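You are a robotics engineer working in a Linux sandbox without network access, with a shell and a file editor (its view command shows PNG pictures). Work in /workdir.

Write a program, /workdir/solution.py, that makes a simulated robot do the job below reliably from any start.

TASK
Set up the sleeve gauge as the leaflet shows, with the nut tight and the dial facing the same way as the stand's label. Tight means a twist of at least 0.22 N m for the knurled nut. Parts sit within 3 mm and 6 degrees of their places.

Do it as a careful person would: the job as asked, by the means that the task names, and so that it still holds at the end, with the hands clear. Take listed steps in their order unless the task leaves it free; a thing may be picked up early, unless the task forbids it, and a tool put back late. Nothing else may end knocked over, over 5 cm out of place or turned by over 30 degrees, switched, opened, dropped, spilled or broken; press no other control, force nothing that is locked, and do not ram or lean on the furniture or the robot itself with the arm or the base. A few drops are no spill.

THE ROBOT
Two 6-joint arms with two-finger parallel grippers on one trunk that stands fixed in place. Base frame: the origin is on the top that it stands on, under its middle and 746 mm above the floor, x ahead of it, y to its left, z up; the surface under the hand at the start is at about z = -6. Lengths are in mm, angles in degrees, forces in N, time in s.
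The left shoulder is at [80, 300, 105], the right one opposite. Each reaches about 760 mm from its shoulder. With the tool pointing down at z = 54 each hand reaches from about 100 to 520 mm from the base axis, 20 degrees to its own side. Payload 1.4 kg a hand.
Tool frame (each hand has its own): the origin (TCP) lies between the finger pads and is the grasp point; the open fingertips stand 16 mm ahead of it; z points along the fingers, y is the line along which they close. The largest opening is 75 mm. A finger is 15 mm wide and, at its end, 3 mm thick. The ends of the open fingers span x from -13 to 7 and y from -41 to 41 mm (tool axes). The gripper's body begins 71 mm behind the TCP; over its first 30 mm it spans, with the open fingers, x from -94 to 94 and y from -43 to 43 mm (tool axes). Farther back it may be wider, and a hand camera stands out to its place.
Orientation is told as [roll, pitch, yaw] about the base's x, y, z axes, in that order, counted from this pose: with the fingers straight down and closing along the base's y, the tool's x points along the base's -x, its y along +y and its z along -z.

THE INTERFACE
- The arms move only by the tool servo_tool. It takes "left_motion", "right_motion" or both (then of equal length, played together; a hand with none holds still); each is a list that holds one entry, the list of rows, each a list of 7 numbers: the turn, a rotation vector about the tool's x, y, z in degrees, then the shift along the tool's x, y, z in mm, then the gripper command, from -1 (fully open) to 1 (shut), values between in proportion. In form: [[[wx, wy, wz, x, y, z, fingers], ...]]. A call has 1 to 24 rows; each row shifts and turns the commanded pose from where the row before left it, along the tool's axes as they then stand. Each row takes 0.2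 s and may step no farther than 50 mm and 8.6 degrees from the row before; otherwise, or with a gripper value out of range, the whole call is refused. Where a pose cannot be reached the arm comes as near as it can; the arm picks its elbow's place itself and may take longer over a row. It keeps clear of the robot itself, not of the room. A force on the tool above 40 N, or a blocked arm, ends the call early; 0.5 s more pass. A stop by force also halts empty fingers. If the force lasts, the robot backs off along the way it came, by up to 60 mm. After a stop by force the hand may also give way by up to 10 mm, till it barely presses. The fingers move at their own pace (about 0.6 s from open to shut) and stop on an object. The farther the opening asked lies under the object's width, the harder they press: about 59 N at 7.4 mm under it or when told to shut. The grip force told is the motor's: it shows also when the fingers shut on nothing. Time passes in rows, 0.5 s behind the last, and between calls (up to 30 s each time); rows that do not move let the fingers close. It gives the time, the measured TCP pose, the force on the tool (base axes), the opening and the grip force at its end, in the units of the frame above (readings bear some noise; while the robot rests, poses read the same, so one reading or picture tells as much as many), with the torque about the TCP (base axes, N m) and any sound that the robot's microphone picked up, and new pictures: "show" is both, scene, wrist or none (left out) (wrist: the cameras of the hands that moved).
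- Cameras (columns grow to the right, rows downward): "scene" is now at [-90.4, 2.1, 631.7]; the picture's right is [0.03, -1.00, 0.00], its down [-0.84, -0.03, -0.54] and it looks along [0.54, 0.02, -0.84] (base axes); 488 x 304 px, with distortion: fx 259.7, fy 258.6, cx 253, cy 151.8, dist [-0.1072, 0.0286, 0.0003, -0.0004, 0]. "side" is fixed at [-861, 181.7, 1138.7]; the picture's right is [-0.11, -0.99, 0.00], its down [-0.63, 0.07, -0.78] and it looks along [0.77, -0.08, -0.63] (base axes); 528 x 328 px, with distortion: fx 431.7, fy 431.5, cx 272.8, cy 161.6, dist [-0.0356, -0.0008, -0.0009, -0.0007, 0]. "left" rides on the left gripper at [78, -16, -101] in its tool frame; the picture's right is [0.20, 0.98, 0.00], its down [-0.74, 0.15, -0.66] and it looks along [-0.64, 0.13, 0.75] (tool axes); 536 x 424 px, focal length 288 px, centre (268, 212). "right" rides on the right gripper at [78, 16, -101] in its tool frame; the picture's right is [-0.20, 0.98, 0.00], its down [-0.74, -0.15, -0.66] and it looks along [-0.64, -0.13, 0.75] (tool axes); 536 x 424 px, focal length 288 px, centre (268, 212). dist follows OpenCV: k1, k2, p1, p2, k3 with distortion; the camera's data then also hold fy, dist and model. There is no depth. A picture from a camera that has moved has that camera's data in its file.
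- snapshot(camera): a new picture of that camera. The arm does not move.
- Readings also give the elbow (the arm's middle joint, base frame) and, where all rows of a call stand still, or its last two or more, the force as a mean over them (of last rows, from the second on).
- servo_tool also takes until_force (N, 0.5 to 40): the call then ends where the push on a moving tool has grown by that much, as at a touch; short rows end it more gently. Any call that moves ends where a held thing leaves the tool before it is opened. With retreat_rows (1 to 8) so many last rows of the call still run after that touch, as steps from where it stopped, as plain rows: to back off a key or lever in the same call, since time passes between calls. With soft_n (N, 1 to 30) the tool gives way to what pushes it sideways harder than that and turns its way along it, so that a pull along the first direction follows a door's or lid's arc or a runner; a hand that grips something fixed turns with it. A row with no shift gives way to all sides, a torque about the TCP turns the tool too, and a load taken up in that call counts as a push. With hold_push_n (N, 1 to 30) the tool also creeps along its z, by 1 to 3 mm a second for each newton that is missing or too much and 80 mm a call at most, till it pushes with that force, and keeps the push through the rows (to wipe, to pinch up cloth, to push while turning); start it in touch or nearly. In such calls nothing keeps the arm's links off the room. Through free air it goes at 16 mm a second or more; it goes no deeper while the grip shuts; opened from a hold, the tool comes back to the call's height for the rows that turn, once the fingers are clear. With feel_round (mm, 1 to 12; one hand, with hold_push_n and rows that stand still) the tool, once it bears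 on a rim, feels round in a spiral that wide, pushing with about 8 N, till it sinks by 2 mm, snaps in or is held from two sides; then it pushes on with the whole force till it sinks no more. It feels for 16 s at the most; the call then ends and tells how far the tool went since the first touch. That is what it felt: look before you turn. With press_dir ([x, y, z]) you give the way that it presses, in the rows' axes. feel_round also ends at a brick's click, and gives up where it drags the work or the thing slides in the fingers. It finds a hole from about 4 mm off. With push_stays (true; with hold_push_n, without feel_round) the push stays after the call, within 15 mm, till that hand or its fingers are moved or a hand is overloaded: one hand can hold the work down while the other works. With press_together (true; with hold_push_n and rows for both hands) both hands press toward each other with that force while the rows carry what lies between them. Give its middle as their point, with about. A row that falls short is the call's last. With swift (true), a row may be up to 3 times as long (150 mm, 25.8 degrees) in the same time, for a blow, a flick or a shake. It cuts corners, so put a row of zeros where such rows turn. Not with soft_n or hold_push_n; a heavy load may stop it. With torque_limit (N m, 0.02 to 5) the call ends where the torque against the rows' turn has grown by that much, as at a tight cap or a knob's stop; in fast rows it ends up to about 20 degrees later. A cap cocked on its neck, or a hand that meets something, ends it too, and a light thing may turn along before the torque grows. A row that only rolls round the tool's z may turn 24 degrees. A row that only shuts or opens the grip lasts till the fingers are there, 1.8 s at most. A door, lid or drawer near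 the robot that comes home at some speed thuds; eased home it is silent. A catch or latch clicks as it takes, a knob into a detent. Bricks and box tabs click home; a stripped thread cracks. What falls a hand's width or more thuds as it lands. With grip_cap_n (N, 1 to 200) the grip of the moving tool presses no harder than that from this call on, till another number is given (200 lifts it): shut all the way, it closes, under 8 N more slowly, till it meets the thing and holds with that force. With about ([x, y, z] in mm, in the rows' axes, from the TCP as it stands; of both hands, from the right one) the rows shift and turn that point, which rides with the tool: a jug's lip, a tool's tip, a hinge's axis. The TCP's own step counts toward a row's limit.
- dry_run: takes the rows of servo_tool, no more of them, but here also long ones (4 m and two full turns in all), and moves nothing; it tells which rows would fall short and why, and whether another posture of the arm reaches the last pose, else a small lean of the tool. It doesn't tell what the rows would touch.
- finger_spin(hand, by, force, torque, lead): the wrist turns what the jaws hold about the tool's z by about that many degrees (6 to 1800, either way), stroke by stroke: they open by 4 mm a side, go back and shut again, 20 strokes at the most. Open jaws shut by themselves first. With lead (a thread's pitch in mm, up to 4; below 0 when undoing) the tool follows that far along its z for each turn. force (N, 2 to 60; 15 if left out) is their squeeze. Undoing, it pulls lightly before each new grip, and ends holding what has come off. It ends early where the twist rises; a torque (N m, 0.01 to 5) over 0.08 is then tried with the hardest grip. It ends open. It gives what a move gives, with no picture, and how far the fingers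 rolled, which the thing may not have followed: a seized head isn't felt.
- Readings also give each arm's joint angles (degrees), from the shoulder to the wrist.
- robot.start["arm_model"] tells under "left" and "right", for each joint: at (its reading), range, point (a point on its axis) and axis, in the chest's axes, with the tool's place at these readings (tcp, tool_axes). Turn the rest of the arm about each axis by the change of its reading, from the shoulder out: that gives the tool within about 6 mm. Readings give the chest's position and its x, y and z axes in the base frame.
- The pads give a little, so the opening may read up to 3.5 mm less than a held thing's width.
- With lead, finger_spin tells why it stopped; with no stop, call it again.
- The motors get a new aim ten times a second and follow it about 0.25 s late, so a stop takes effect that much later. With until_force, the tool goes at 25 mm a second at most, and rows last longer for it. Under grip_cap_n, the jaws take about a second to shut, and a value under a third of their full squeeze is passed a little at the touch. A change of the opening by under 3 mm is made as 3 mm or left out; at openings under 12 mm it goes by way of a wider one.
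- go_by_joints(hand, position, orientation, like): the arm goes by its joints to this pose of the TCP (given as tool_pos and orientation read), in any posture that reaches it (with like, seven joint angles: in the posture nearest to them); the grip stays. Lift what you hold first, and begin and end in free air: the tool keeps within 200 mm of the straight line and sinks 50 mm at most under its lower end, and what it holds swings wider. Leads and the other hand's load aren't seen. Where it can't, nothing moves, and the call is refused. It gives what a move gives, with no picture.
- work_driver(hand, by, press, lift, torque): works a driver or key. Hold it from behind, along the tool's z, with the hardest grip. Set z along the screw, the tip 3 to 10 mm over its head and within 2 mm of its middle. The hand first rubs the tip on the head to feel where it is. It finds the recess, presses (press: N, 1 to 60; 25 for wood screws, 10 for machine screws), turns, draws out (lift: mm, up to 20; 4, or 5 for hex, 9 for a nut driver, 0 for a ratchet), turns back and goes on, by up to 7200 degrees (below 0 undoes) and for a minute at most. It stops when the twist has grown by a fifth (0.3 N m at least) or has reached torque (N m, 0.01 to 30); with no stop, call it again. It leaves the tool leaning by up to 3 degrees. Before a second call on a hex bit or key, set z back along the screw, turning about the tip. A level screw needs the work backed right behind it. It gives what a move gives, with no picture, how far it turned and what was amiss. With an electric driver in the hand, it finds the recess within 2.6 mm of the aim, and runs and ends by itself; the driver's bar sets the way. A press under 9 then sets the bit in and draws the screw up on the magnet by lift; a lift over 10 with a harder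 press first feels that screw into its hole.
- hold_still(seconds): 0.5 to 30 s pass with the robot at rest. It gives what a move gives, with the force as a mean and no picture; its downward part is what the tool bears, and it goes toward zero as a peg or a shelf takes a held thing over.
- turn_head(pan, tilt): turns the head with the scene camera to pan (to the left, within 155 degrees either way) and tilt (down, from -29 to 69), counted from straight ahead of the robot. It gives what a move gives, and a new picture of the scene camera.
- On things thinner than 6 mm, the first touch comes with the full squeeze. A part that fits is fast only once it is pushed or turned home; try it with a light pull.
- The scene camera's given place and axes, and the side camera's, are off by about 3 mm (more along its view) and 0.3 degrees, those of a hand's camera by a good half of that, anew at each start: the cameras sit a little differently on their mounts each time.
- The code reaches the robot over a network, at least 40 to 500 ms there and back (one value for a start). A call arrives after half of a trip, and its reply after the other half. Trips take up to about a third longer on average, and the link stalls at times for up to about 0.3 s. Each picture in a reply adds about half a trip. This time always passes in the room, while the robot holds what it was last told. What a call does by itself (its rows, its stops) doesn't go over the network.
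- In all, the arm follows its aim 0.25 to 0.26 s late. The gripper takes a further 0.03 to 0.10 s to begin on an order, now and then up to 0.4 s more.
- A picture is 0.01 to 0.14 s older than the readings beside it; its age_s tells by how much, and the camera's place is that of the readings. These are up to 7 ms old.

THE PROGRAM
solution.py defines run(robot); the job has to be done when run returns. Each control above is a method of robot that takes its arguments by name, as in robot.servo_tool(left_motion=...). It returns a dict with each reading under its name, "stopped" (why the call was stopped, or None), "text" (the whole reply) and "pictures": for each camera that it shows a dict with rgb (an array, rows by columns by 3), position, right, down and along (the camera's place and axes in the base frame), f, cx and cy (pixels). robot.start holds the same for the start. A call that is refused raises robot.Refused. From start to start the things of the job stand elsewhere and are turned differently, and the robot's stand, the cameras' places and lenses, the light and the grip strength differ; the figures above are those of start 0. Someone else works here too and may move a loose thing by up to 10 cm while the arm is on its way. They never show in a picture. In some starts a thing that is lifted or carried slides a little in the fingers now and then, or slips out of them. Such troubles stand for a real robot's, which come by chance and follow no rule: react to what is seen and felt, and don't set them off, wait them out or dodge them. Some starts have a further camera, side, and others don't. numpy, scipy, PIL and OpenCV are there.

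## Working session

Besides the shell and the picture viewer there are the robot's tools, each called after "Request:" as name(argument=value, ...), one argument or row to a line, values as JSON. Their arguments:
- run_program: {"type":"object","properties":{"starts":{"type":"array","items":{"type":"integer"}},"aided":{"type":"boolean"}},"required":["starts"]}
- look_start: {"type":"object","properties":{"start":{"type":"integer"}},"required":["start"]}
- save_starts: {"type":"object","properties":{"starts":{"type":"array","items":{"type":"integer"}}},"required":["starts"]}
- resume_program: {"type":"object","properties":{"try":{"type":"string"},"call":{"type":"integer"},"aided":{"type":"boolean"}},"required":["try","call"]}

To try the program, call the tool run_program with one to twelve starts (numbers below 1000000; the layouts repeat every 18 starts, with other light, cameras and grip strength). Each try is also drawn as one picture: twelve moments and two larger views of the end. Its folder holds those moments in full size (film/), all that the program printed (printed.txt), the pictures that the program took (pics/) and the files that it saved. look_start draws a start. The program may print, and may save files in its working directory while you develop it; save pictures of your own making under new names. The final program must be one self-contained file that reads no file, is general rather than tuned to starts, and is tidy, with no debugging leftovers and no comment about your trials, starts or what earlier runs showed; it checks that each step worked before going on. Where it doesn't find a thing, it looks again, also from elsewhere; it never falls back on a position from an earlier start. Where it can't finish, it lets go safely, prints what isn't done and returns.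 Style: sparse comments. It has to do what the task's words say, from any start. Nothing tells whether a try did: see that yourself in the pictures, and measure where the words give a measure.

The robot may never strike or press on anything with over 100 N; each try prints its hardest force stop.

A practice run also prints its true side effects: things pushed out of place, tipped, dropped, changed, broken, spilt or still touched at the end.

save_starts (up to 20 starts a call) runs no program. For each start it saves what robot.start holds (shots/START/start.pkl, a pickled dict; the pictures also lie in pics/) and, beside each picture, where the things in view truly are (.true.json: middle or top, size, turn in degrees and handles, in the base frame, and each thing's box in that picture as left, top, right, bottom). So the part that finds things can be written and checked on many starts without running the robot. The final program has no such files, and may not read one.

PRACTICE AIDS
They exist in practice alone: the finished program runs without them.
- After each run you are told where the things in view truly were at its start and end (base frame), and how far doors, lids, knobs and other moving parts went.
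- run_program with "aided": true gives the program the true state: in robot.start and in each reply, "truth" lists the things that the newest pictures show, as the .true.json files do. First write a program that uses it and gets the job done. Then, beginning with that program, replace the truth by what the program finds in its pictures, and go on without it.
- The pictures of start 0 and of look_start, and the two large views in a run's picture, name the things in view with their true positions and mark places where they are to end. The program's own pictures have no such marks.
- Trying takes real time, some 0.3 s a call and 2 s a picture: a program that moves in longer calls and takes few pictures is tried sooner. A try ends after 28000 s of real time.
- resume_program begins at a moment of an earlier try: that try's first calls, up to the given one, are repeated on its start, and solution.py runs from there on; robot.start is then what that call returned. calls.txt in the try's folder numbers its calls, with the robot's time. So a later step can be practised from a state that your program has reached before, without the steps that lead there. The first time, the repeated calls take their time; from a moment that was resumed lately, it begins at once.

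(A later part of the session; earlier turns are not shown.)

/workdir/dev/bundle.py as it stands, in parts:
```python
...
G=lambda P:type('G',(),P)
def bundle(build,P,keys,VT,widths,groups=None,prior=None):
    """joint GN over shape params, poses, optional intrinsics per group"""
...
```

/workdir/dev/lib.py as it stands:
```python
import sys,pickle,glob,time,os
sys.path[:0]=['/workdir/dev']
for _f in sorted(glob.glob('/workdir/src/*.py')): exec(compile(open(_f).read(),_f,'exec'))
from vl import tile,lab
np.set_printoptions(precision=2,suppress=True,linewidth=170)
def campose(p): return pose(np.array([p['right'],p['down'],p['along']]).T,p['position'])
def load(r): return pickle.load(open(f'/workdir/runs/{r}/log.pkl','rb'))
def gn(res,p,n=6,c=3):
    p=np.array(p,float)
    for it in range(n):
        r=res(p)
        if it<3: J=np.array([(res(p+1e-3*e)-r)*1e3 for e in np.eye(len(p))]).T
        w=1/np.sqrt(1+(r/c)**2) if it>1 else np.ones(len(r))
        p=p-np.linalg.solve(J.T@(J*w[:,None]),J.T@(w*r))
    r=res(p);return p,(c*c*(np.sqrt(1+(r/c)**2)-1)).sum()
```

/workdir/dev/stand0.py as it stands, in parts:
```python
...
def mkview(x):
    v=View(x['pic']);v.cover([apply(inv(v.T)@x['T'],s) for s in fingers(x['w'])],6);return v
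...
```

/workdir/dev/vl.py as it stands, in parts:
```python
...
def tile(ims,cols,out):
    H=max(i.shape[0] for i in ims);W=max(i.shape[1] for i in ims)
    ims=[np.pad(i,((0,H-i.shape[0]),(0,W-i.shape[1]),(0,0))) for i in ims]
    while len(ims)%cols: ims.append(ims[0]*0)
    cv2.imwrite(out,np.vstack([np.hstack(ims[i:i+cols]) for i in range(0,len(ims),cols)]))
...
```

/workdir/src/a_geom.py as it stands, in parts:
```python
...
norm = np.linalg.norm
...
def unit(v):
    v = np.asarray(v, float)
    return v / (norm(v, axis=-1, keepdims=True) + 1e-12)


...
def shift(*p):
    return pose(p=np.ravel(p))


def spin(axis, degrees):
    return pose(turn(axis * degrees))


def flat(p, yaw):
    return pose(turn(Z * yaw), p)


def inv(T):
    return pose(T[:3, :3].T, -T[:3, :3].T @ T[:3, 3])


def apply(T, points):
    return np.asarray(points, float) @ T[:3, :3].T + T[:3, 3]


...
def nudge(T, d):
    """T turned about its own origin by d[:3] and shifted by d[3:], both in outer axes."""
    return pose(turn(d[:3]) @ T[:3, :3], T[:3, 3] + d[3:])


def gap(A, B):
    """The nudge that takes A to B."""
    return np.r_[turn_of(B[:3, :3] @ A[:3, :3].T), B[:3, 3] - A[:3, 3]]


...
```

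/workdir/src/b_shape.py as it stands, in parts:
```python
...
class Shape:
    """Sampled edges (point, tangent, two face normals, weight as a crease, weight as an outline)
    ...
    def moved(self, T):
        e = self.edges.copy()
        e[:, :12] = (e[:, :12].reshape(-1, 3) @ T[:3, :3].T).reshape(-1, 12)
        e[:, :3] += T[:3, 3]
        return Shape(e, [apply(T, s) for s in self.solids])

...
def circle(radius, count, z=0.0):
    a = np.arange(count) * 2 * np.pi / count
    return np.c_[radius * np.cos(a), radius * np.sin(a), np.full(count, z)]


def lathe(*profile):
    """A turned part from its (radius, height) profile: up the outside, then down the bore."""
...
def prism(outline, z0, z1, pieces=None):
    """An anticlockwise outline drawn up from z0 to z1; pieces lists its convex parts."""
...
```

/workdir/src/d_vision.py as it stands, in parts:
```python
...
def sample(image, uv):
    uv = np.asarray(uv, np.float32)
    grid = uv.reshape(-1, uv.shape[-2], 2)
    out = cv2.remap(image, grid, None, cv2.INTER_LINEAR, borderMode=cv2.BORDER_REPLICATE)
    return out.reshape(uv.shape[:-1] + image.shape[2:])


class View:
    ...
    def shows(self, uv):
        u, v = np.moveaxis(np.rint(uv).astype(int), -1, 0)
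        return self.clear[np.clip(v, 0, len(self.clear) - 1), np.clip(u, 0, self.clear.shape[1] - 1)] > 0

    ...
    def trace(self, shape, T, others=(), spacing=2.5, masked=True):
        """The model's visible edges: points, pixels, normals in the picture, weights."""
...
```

View /workdir/v/a.png

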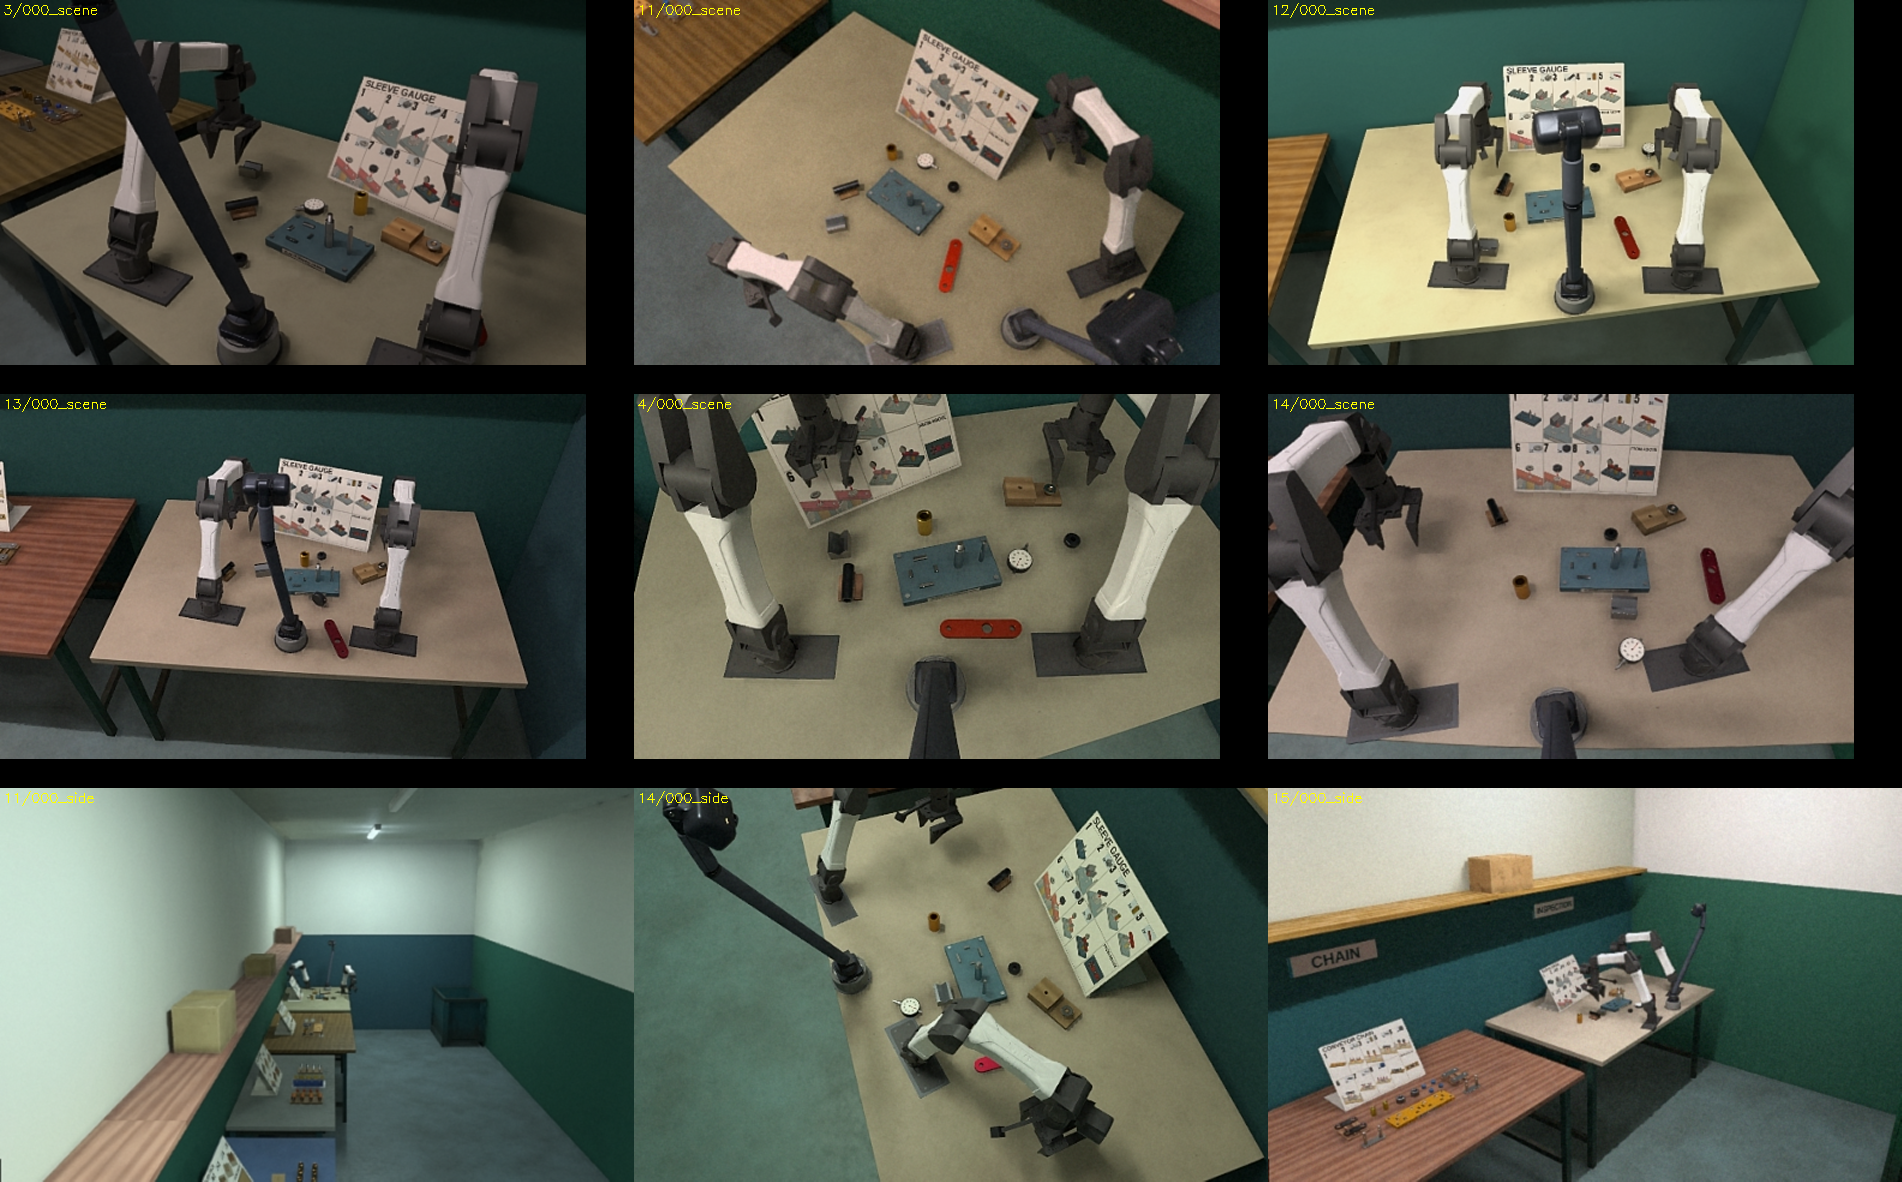

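```bash
cd /workdir
cat > dev/p1.py <<'E'
from bundle import *
def ring(g): return lathe((g.b+g.cb,-g.h),(g.r-g.c,-g.h),(g.r,g.c-g.h),(g.r,g.h-g.c),(g.r-g.c,g.h),(g.b+g.cb,g.h))
def plain(g): return lathe((g.b,-g.h),(g.r,-g.h),(g.r,g.h),(g.b,g.h))
def bore(r,z0,z1):
    s=lathe((r,z0),(r+1,z0),(r+1,z1),(r,z1));return Shape(s.edges[norm(s.edges[:,:2],axis=1)<r+.5],[])
def arm(g):
    c=circle(g.r,40)[:,:2];s=prism(np.r_[np.roll(c,10,0)[:21]+[g.x1,0],c[10:31]+[g.x0,0]],-g.h,g.h)
    return s+bore(g.b0,-g.h,g.h)+bore(g.b1,-g.h,g.h).moved(shift(g.p1,0,0))+bore(g.b2,-g.h,g.h).moved(shift(g.p2,0,0))
def vee(g): return prism([(-g.w,-g.h),(0,-g.h),(g.w,-g.h),(g.w,g.h),(g.v,g.h),(0,g.d),(-g.v,g.h),(-g.w,g.h)],-g.l,g.l,[[0,1,5,6,7],[1,2,3,4,5]]).moved(spin(X,90))
def dial(g):
    s=lathe((0,-g.h),(g.rb,-g.h),(g.r,g.cb-g.h),(g.r,g.h-g.c),(g.rf,g.h),(0,g.h))
    s+=lathe((0,26),(g.r1,26),(g.r1,g.z1),(g.r2,g.z1),(g.r2,g.z2),(g.r3,g.z3),(g.r3,g.z4),(0,g.z4)).moved(shift(0,0,g.o)@spin(X,90))
    return s+lathe((0,27),(g.r4,27),(g.r4,g.z5),(0,g.z5)).moved(shift(0,0,g.o)@spin(X,-90))
def holder(g): return box((g.m-g.l)/2,0,g.l+g.m,2*g.w,0,g.h)+box((g.m+g.l)/2,0,g.l-g.m,2*g.w2,0,g.h2)+bore(g.b,0,g.h).moved(shift(g.bx,0,0))+lathe((0,g.h2),(g.pr,g.h2),(g.pr,22),(g.wr,22),(g.wr,g.wz),(6.8,g.wz)).moved(shift(g.px,0,0))
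def sleeve(g): return plain(g).moved(shift(0,0,29)@spin(X,90))+box(0,0,g.w,g.l,g.z0,g.z1)+box(0,0,g.w2,g.l,g.z1,g.z2)
M={'vee block':(vee,dict(w=22,h=15,v=15,d=0,l=28),'l'),'test sleeve':(sleeve,dict(r=12,h=39.6,b=7.5,w=50,l=60,z0=0,z1=10,w2=28,z2=22),'r'),
'brass spacer':(plain,dict(r=17,h=27.2,b=11),'r'),'gauge arm':(arm,dict(r=18,x0=-75,x1=50,h=6,b0=11,b1=6,b2=5,p1=50,p2=-75),'p1 p2'),
'thick washer':(plain,dict(r=16,h=2.7,b=7),'r'),'knurled nut':(plain,dict(r=17.7,h=9,b=6),'r'),
'dial gauge':(dial,dict(h=9,rb=25,r=27,cb=2,c=1,rf=25,r1=7,z1=35,r2=4,z2=50,r3=2,z3=52,z4=55,r4=3,z5=34,o=0),'r'),
'dial holder':(holder,dict(m=0,l=70,w=35,w2=35,h=30,h2=12,b=4.5,bx=-35,pr=10,wr=16,wz=27.5,px=40),'l')}
def coarse(v,sh,T):
    best=(-1,T)
    for dy in(-5,0,5):
      for dz in(-16,-8,0,8,16):
        A=nudge(T,np.r_[0,0,dy,unit(T[:3,3]-v.T[:3,3])*dz]);p,uv,n,w=v.trace(sh,A,spacing=6,masked=False)
        g=np.mgrid[-60:61:2,-60:61:2].reshape(2,-1).T;U=uv[None]+g[:,None]
        a=norm(sample(v.du,U)*n[:,:1]+sample(v.dv,U)*n[:,1:],axis=2);b=norm(sample(v.dv,U)*n[:,:1]-sample(v.du,U)*n[:,1:],axis=2);a=np.maximum(a-1.2*b,0)
        s=(a/(a+4)*v.shows(U))@w/w.sum();i=s.argmax()
        if s[i]>best[0]: best=(s[i],nudge(A,np.r_[0,0,0,v.T[:3,:2]@g[i]/288*apply(inv(v.T),A[:3,3])[2]]))
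    return best[1]
if __name__=='__main__':
  out={};ims=[]
  for r in('005_start17','005_start8'):
    l,t=load(r)
    for i,x in enumerate(l):
        n=x['tag']
        if n=='stand': continue
        v=mkview(x);sh=M[n][0](G(M[n][1]));T=flat(t[n]['centre'],t[n]['yaw'])
        if n=='dial holder': T=T@shift(0,0,-15)
        if n=='test sleeve': T=T@shift(0,0,-29)
        Ts=[T]
        if n=='gauge arm': Ts=[T@shift(12.5,0,0)]
        if n=='dial gauge': Ts=[T@spin(Z,a)@shift(0,11,0)@spin(Y,180*('8' in r)) for a in(0,180)]
        f,k=max(((Fit([v],sh,coarse(v,sh,T),[3,3,3,10,10,10],reach=8),k) for k,T in enumerate(Ts)),key=lambda f:f[0].score)
        out[r,i]=(n,f.T);print(r,i,n,k,round(f.score,2),gap(Ts[k],f.T))
  pickle.dump(out,open('dev/pp.pkl','wb'))
E
cd /workdir && export OMP_NUM_THREADS=1 && time python dev/p1.py | awk 'NR%2==1'
```

```text
005_start17 6 vee block 0 0.56 [ -1.63  -0.01   0.85  -1.2  -16.19   0.97]
005_start17 8 vee block 0 0.5 [ -3.31   0.7    0.71 -12.37 -19.71   5.94]
005_start17 10 vee block 0 0.61 [ -2.52   0.57   0.6   -5.44 -20.27  13.04]
005_start17 12 test sleeve 0 0.51 [-1.28 -1.83  1.61  5.4  -3.29 -2.9 ]
005_start17 14 test sleeve 0 0.48 [-1.31 -4.1   1.19  5.98 -6.12 -2.3 ]
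005_start17 16 test sleeve 0 0.48 [-1.13 -4.02  1.72  7.71 -3.21 -5.03]
005_start17 18 brass spacer 0 0.64 [ -2.7   -1.34   1.5    1.7  -16.94  -5.61]
005_start17 20 brass spacer 0 0.71 [-3.38 -1.2  -4.63  9.17 -4.31 -4.25]
005_start17 22 brass spacer 0 0.71 [ -3.05  -1.32  -0.21  -5.37 -12.65 -11.24]
005_start17 24 gauge arm 0 0.76 [ -2.42  -1.45   0.35   6.21 -11.55   5.34]
005_start17 26 gauge arm 0 0.77 [ -2.29  -2.32   1.3   11.93 -12.46   5.36]
005_start17 28 gauge arm 0 0.8 [-2.52  1.52  1.1   4.23 -6.95  7.35]
005_start17 36 thick washer 0 0.52 [  0.98   1.01   5.07   4.1   -1.2  -11.09]
005_start17 38 thick washer 0 0.62 [ 0.08 -0.76  4.79  0.63 -0.55 -5.88]
005_start17 40 thick washer 0 0.57 [ 0.79  1.88 -4.95 -2.48  1.36 -4.28]
005_start17 42 dial gauge 1 0.46 [ -0.02   2.5    7.78   1.11 -22.51  -3.57]
005_start17 44 dial gauge 0 0.53 [-0.63  2.    1.06 -2.57  2.25 -3.71]
005_start17 46 dial gauge 0 0.49 [ 1.39  2.49 -0.28 -2.81  1.39 -1.94]
005_start17 48 knurled nut 0 0.5 [ -1.98  -0.12   5.22   9.91   0.09 -12.23]
005_start17 50 knurled nut 0 0.53 [ 1.18  1.37  5.54  3.93  2.87 -8.41]
005_start17 52 knurled nut 0 0.51 [ 2.8  -3.93 -0.96  2.37 -0.2  -9.98]
005_start17 54 dial holder 0 0.55 [ 1.93  0.56  0.26  0.69  4.27 -0.63]
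005_start17 56 dial holder 0 0.53 [ 0.41  0.99 -0.54  0.12 -1.15 -2.86]
005_start17 58 dial holder 0 0.58 [ 1.73  0.66  0.41  1.05  3.7  -1.82]
005_start8 6 vee block 0 0.55 [-0.18  1.99 -1.59  0.3   3.74 -1.73]
005_start8 8 vee block 0 0.52 [ 0.79  1.59 -2.28  8.51  6.67 -1.82]
005_start8 10 vee block 0 0.45 [-6.8  -3.91 -1.65  9.38  5.06 -7.45]
005_start8 12 test sleeve 0 0.6 [ 4.79  1.68 -3.27 -3.17  8.87  0.97]
005_start8 14 test sleeve 0 0.56 [-0.84  3.91 -2.16 -5.2  -7.43 -5.77]
005_start8 16 test sleeve 0 0.53 [  1.25   1.92  -1.99  -0.44   1.76 -11.32]
005_start8 18 brass spacer 0 0.74 [ -0.15   3.5    5.04   0.48   8.52 -14.15]
005_start8 20 brass spacer 0 0.74 [ 2.38  2.79  5.72  8.12  7.58 -4.95]
005_start8 22 brass spacer 0 0.73 [ -0.93   1.97   0.24  -8.28  -0.04 -10.61]
005_start8 24 knurled nut 0 0.53 [-0.09  0.41  4.88  5.37  4.86 -8.31]
005_start8 26 knurled nut 0 0.6 [ 1.34 -4.72  5.15 12.3  11.58 -7.84]
005_start8 28 knurled nut 0 0.69 [-0.5  -4.58 -0.29  9.82  9.19 -4.15]
005_start8 36 gauge arm 0 0.8 [-0.73  3.79  0.42 -3.16 -8.38  3.05]
005_start8 38 gauge arm 0 0.76 [  0.56  -5.1    0.43   1.15 -15.39  -4.04]
005_start8 40 gauge arm 0 0.76 [-2.22  3.89  0.72 -2.25 -9.72 -6.82]
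005_start8 42 thick washer 0 0.66 [  1.54   3.74   0.04   0.97  -4.31 -16.75]
005_start8 44 thick washer 0 0.64 [  1.86   2.54   0.07   2.81  -9.2  -18.68]
005_start8 46 thick washer 0 0.66 [  0.21  -0.15  -0.05  -1.94  -5.64 -11.  ]
005_start8 48 dial gauge 1 0.45 [ 2.51 -2.9  -1.63 -5.78 -4.76 -0.99]
005_start8 50 dial gauge 1 0.56 [ 0.14  3.53  0.58 -5.97  4.06 -7.56]
005_start8 52 dial gauge 1 0.59 [-0.04  5.35 -0.1  -8.89 -4.45  3.24]
005_start8 54 dial holder 0 0.67 [ -1.07   4.92   1.33  -7.3  -10.4   -3.04]
005_start8 56 dial holder 0 0.61 [ -2.7    4.88   1.65  -0.85 -11.28 -10.9 ]
005_start8 58 dial holder 0 0.7 [-0.92  4.96  1.64 -7.76 -8.53 -8.59]
real	1m36.056s
user	1m39.415s
sys	0m5.824s
```

```bash
cd /workdir && export OMP_NUM_THREADS=1 && time python dev/t8.py; cat dev/x_fric.py dev/x_grip.py; head -c 2500 runs/008_start1/printed.txt
```

```text
004_start0 left off 273.0 rms [0.18 0.35 0.17 0.55 0.64 0.6 ]
004_start0 left +sag 242.5 rms [0.19 0.34 0.17 0.55 0.5  0.47]
004_start0 left +sag+gain 223.8 rms [0.15 0.32 0.16 0.57 0.47 0.49]
004_start0 left +sag+sign 201.4 rms [0.19 0.32 0.17 0.48 0.39 0.46]
004_start0 left +sag+dir 190.7 rms [0.17 0.31 0.12 0.49 0.48 0.48]
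004_start0 left sag+tilt 201.5 rms [0.16 0.19 0.18 0.55 0.48 0.44]
004_start0 left all 119.9 rms [0.09 0.14 0.11 0.45 0.37 0.39]
    S [305.4   67.89  18.7  -79.33] off [ 0.02  0.02  0.84 -0.14  2.01 -0.61] mount [-0.17  0.01 -0.01 -0.27  0.5  -1.51] 
    [ 0.    0.01 -0.4   0.19 -0.63  0.  ] [-0.29 -0.2  -0.17 -1.13 -0.58  0.02] [0.   0.02 0.84 0.04 0.15 0.  ] [-0.09  0.    0.   -0.02 -0.04 -0.05] [ 0.06  0.97 -0.61  0.    0.    0.  ]
004_start0 right off 231.3 rms [0.14 0.22 0.16 0.62 0.61 0.64]
004_start0 right +sag 225.5 rms [0.12 0.24 0.17 0.62 0.58 0.57]
004_start0 right +sag+gain 200.0 rms [0.11 0.22 0.15 0.6  0.49 0.45]
004_start0 right +sag+sign 219.6 rms [0.12 0.24 0.17 0.58 0.56 0.58]
004_start0 right +sag+dir 83.5 rms [0.09 0.21 0.08 0.32 0.36 0.52]
004_start0 right sag+tilt 194.3 rms [0.11 0.14 0.16 0.62 0.52 0.56]
004_start0 right all 51.2 rms [0.1  0.09 0.07 0.29 0.32 0.5 ]
    S [315.02  62.18   9.74 -79.22] off [ 0.86 -0.08 -0.12 -2.35 -1.55  2.47] mount [ 0.22 -0.04 -0.05 -0.87  0.65  1.  ] 
    [0.   0.06 0.04 0.44 0.04 0.  ] [ 0.41  0.38  0.89  0.87 -0.06 -0.02] [ 0.   -0.08 -0.12 -1.76  0.05  0.  ] [-0.16 -0.04 -0.01  0.   -0.08 -0.03] [ 0.01  0.57 -0.65  0.    0.    0.  ]
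004_start10 left off 173.6 rms [0.24 0.25 0.14 0.54 0.4  0.48]
004_start10 left +sag 146.8 rms [0.16 0.31 0.15 0.45 0.32 0.36]
004_start10 left +sag+gain 144.8 rms [0.16 0.3  0.15 0.45 0.33 0.35]
004_start10 left +sag+sign 140.7 rms [0.17 0.31 0.15 0.45 0.3  0.35]
004_start10 left +sag+dir 109.1 rms [0.17 0.31 0.13 0.32 0.32 0.34]
004_start10 left sag+tilt 130.9 rms [0.13 0.21 0.14 0.45 0.32 0.32]
004_start10 left all 74.2 rms [0.1  0.18 0.1  0.31 0.27 0.28]
    S [313.36   6.95  15.26 -83.23] off [ 0.59  0.19 -0.12  0.55  2.27  1.91] mount [-0.13  0.03 -0.01 -1.25 -0.18  2.56] 
    [ 0.    0.   -0.09  0.04  0.27  0.  ] [-0.38  0.19 -0.29 -1.69 -0.89  0.08] [ 0.    0.19 -0.12  0.08  0.07  0.  ] [-0.02 -0.03  0.   -0.01  0.06 -0.05] [ 0.18  0.74 -0.51  0.    0.    0.  ]
004_start10 right off 327.9 rms [0.21 0.29 0.17 0.65 0.75 0.51]
004_start10 right +sag 315.2 rms [0.18 0.34 0.16 0.64 0.77 0.51]
004_start10 right +sag+gain 312.2 rms [0.19 0.32 0.16 0.66 0.73 0.51]
004_start10 right +sag+sign 312.4 rms [0.18 0.33 0.16 0.61 0.79 0.51]
004_start10 right +sag+dir 94.9 rms [0.2  0.24 0.09 0.27 0.33 0.41]
004_start10 right sag+tilt 222.8 rms [0.14 0.17 0.19 0.52 0.64 0.51]
004_start10 right all 41.4 rms [0.09 0.1  0.06 0.25 0.24 0.37]
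    S [306.24   4.36  16.28 -83.46] off [ 1.2   0.    0.43 -0.19 -0.65 -0.83] mount [ 0.08  0.07 -0.01 -0.6   0.21  0.21] 
    [ 0.   -0.01 -0.05  0.31  0.33  0.  ] [ 0.02 -0.06 -0.63 -0.14  0.61  0.01] [ 0.    0.    0.43 -1.62  0.06  0.  ] [-0.15 -0.04 -0.02 -0.01 -0.03 -0.06] [ 0.68  0.51 -1.78  0.    0.    0.  ]
def run(robot):
    log=[]
    a=XArm(robot,'right');s=np.sign(a.base[1])
    T=flat([380,s*480,120],s*30)@pose(DOWN)@spin(Y,-10);a.go(T);q0=joints_for(a.base,T);c=q0.copy()
    for v,n in ((np.array([0,0,0,.1,.1,.1]),1),(np.array([.06,.13,-.13,0,0,0]),1),(np.array([.1,.3,.4,-.7,.15,.15]),3)):
        for sg,m in((1,14),(-1,26),(1,14)):
            for i in range(m):
                a.rows([chain(a.base,c+v*sg*(k+1)/n)[-1] for k in range(n)]);c=c+v*sg
                log.append((c-q0,joints_for(a.base,a.T)-q0,a.q-q0))
    pickle.dump(log,open('log.pkl','wb'))
def run(robot):
    A={h:XArm(robot,h) for h in ('left','right')};log=[]
    L,R=A['left'],A['right']
    def snap(a,tag):
        r=robot.hold_still(seconds=.5);L.read(r);R.read(r);o=L if a is R else R
        p=robot.snapshot(camera=a.h)['pictures'][a.h]
        log.append(dict(h=a.h,tag=tag,q=a.q.copy(),T=a.T.copy(),cmd=a.cmd.copy(),pic=p,w=a.w,oT=o.T.copy(),oq=o.q.copy(),ow=o.w))
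    for h,a in A.items():
        a.go(flat([380,a.base[1]*1.55,70],90*np.sign(a.base[1]))@pose(DOWN)@spin(Y,20))
        for g in (1,.5,0,-.5,-1):
            a.g=g;a.rows([a.cmd]*3);snap(a,'g');print(g,a.w)
        a.go(chain(a.base,np.array([0,-15,15,-15,0,0.]))[-1])
    # right hand shown to the left camera
    L.go(flat([230,190,190],-90)@pose(DOWN)@spin(Y,-62))
    for q6 in (-110,-90,-45,0,45,90,110):
        T=flat([215,-30,170],0)@pose(DOWN)@spin(Y,-15);T=T@inv(FLANGE)@spin(Z,q6+50)@FLANGE
        print(R.ok(T),joints_for(R.base,T))
        if R.ok(T,0): R.go(T);snap(L,'o')
    R.go(chain(R.base,np.array([0,-15,15,-15,0,0.]))[-1]);snap(L,'o')
    pickle.dump((log,{}),open('log.pkl','wb'))
real	0m10.927s
user	0m10.705s
sys	0m0.149s
```

```bash
cd /workdir && export OMP_NUM_THREADS=1 && cat > dev/p2.py <<'E'
from p1 import *
pp=pickle.load(open('dev/pp.pkl','rb'));L={r:load(r)[0] for r in('005_start17','005_start8')};ims=[];out={}
for n,(b,P,fix) in M.items():
    ks=[k for k,(m,T) in pp.items() if m==n and k!=('005_start17',42)];VT=[(mkview(L[r][i]),pp[r,i][1]) for r,i in ks]
    print(n);bundle(b,P,[k for k in P if k not in fix.split()],VT,[2.5,2,1.5,1.5,1.2,1,1,.8,.8],prior=[3,3,1,10,10,10])
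    sh=b(G(P))
    for k,(v,T) in zip(ks,VT): out[k]=(n,T)
    for v,T in VT[1::4]:
        u=v.trace(sh,T)[1];c=(u.min(0)+u.max(0))/2;r=(u.max(0)-u.min(0)).max()/2+8;s=160/r
        im=cv2.warpAffine(v.rgb[:,:,::-1].astype(np.uint8),np.array([[s,0,160-s*c[0]],[0,s,160-s*c[1]]]),(320,320),flags=cv2.INTER_CUBIC)
        for p in u: cv2.circle(im,tuple(np.rint((p-c)*s+160).astype(int)),1,(0,255,0),-1)
        ims.append(im)
tile(ims,6,'v/a.png');pickle.dump((out,{n:m[1] for n,m in M.items()}),open('dev/pp2.pkl','wb'))
E
time python dev/p2.py
```

```text
vee block
{'w': 22.06, 'h': 15.16, 'v': 13.96, 'd': 0.97} score 0.574 0.47
test sleeve
{'h': 41.48, 'b': 7.45, 'w': 51.85, 'l': 62.24, 'z0': -0.7, 'z1': 8.27, 'w2': 24.47, 'z2': 22.13} score 0.587 0.49
brass spacer
{'h': 27.88, 'b': 10.98} score 0.683 0.61
gauge arm
{'r': 17.85, 'x0': -75.06, 'x1': 50.03, 'h': 5.79, 'b0': 10.49, 'b1': 5.29, 'b2': 4.67} score 0.789 0.75
thick washer
{'h': 0.17, 'b': 6.68} score 0.631 0.54
knurled nut
{'h': 6.99, 'b': 6.28} score 0.608 0.51
dial gauge
{'h': 9.08, 'rb': 27.55, 'cb': 0.36, 'c': 0.45, 'rf': 26.69, 'r1': 8.34, 'z1': 34.27, 'r2': 3.68, 'z2': 49.98, 'r3': -0.11, 'z3': 55.9, 'z4': 56.93, 'r4': 2.27, 'z5': 36.79, 'o': -0.47} score 0.526 0.44
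dial holder
{'m': 0.14, 'w': 35.02, 'w2': 34.65, 'h': 29.8, 'h2': 10.54, 'b': 4.43, 'bx': -35.26, 'pr': 10.15, 'wr': 15.49, 'wz': 26.86, 'px': 40.37} score 0.615 0.55
real	0m17.492s
user	0m17.036s
sys	0m0.428s
```

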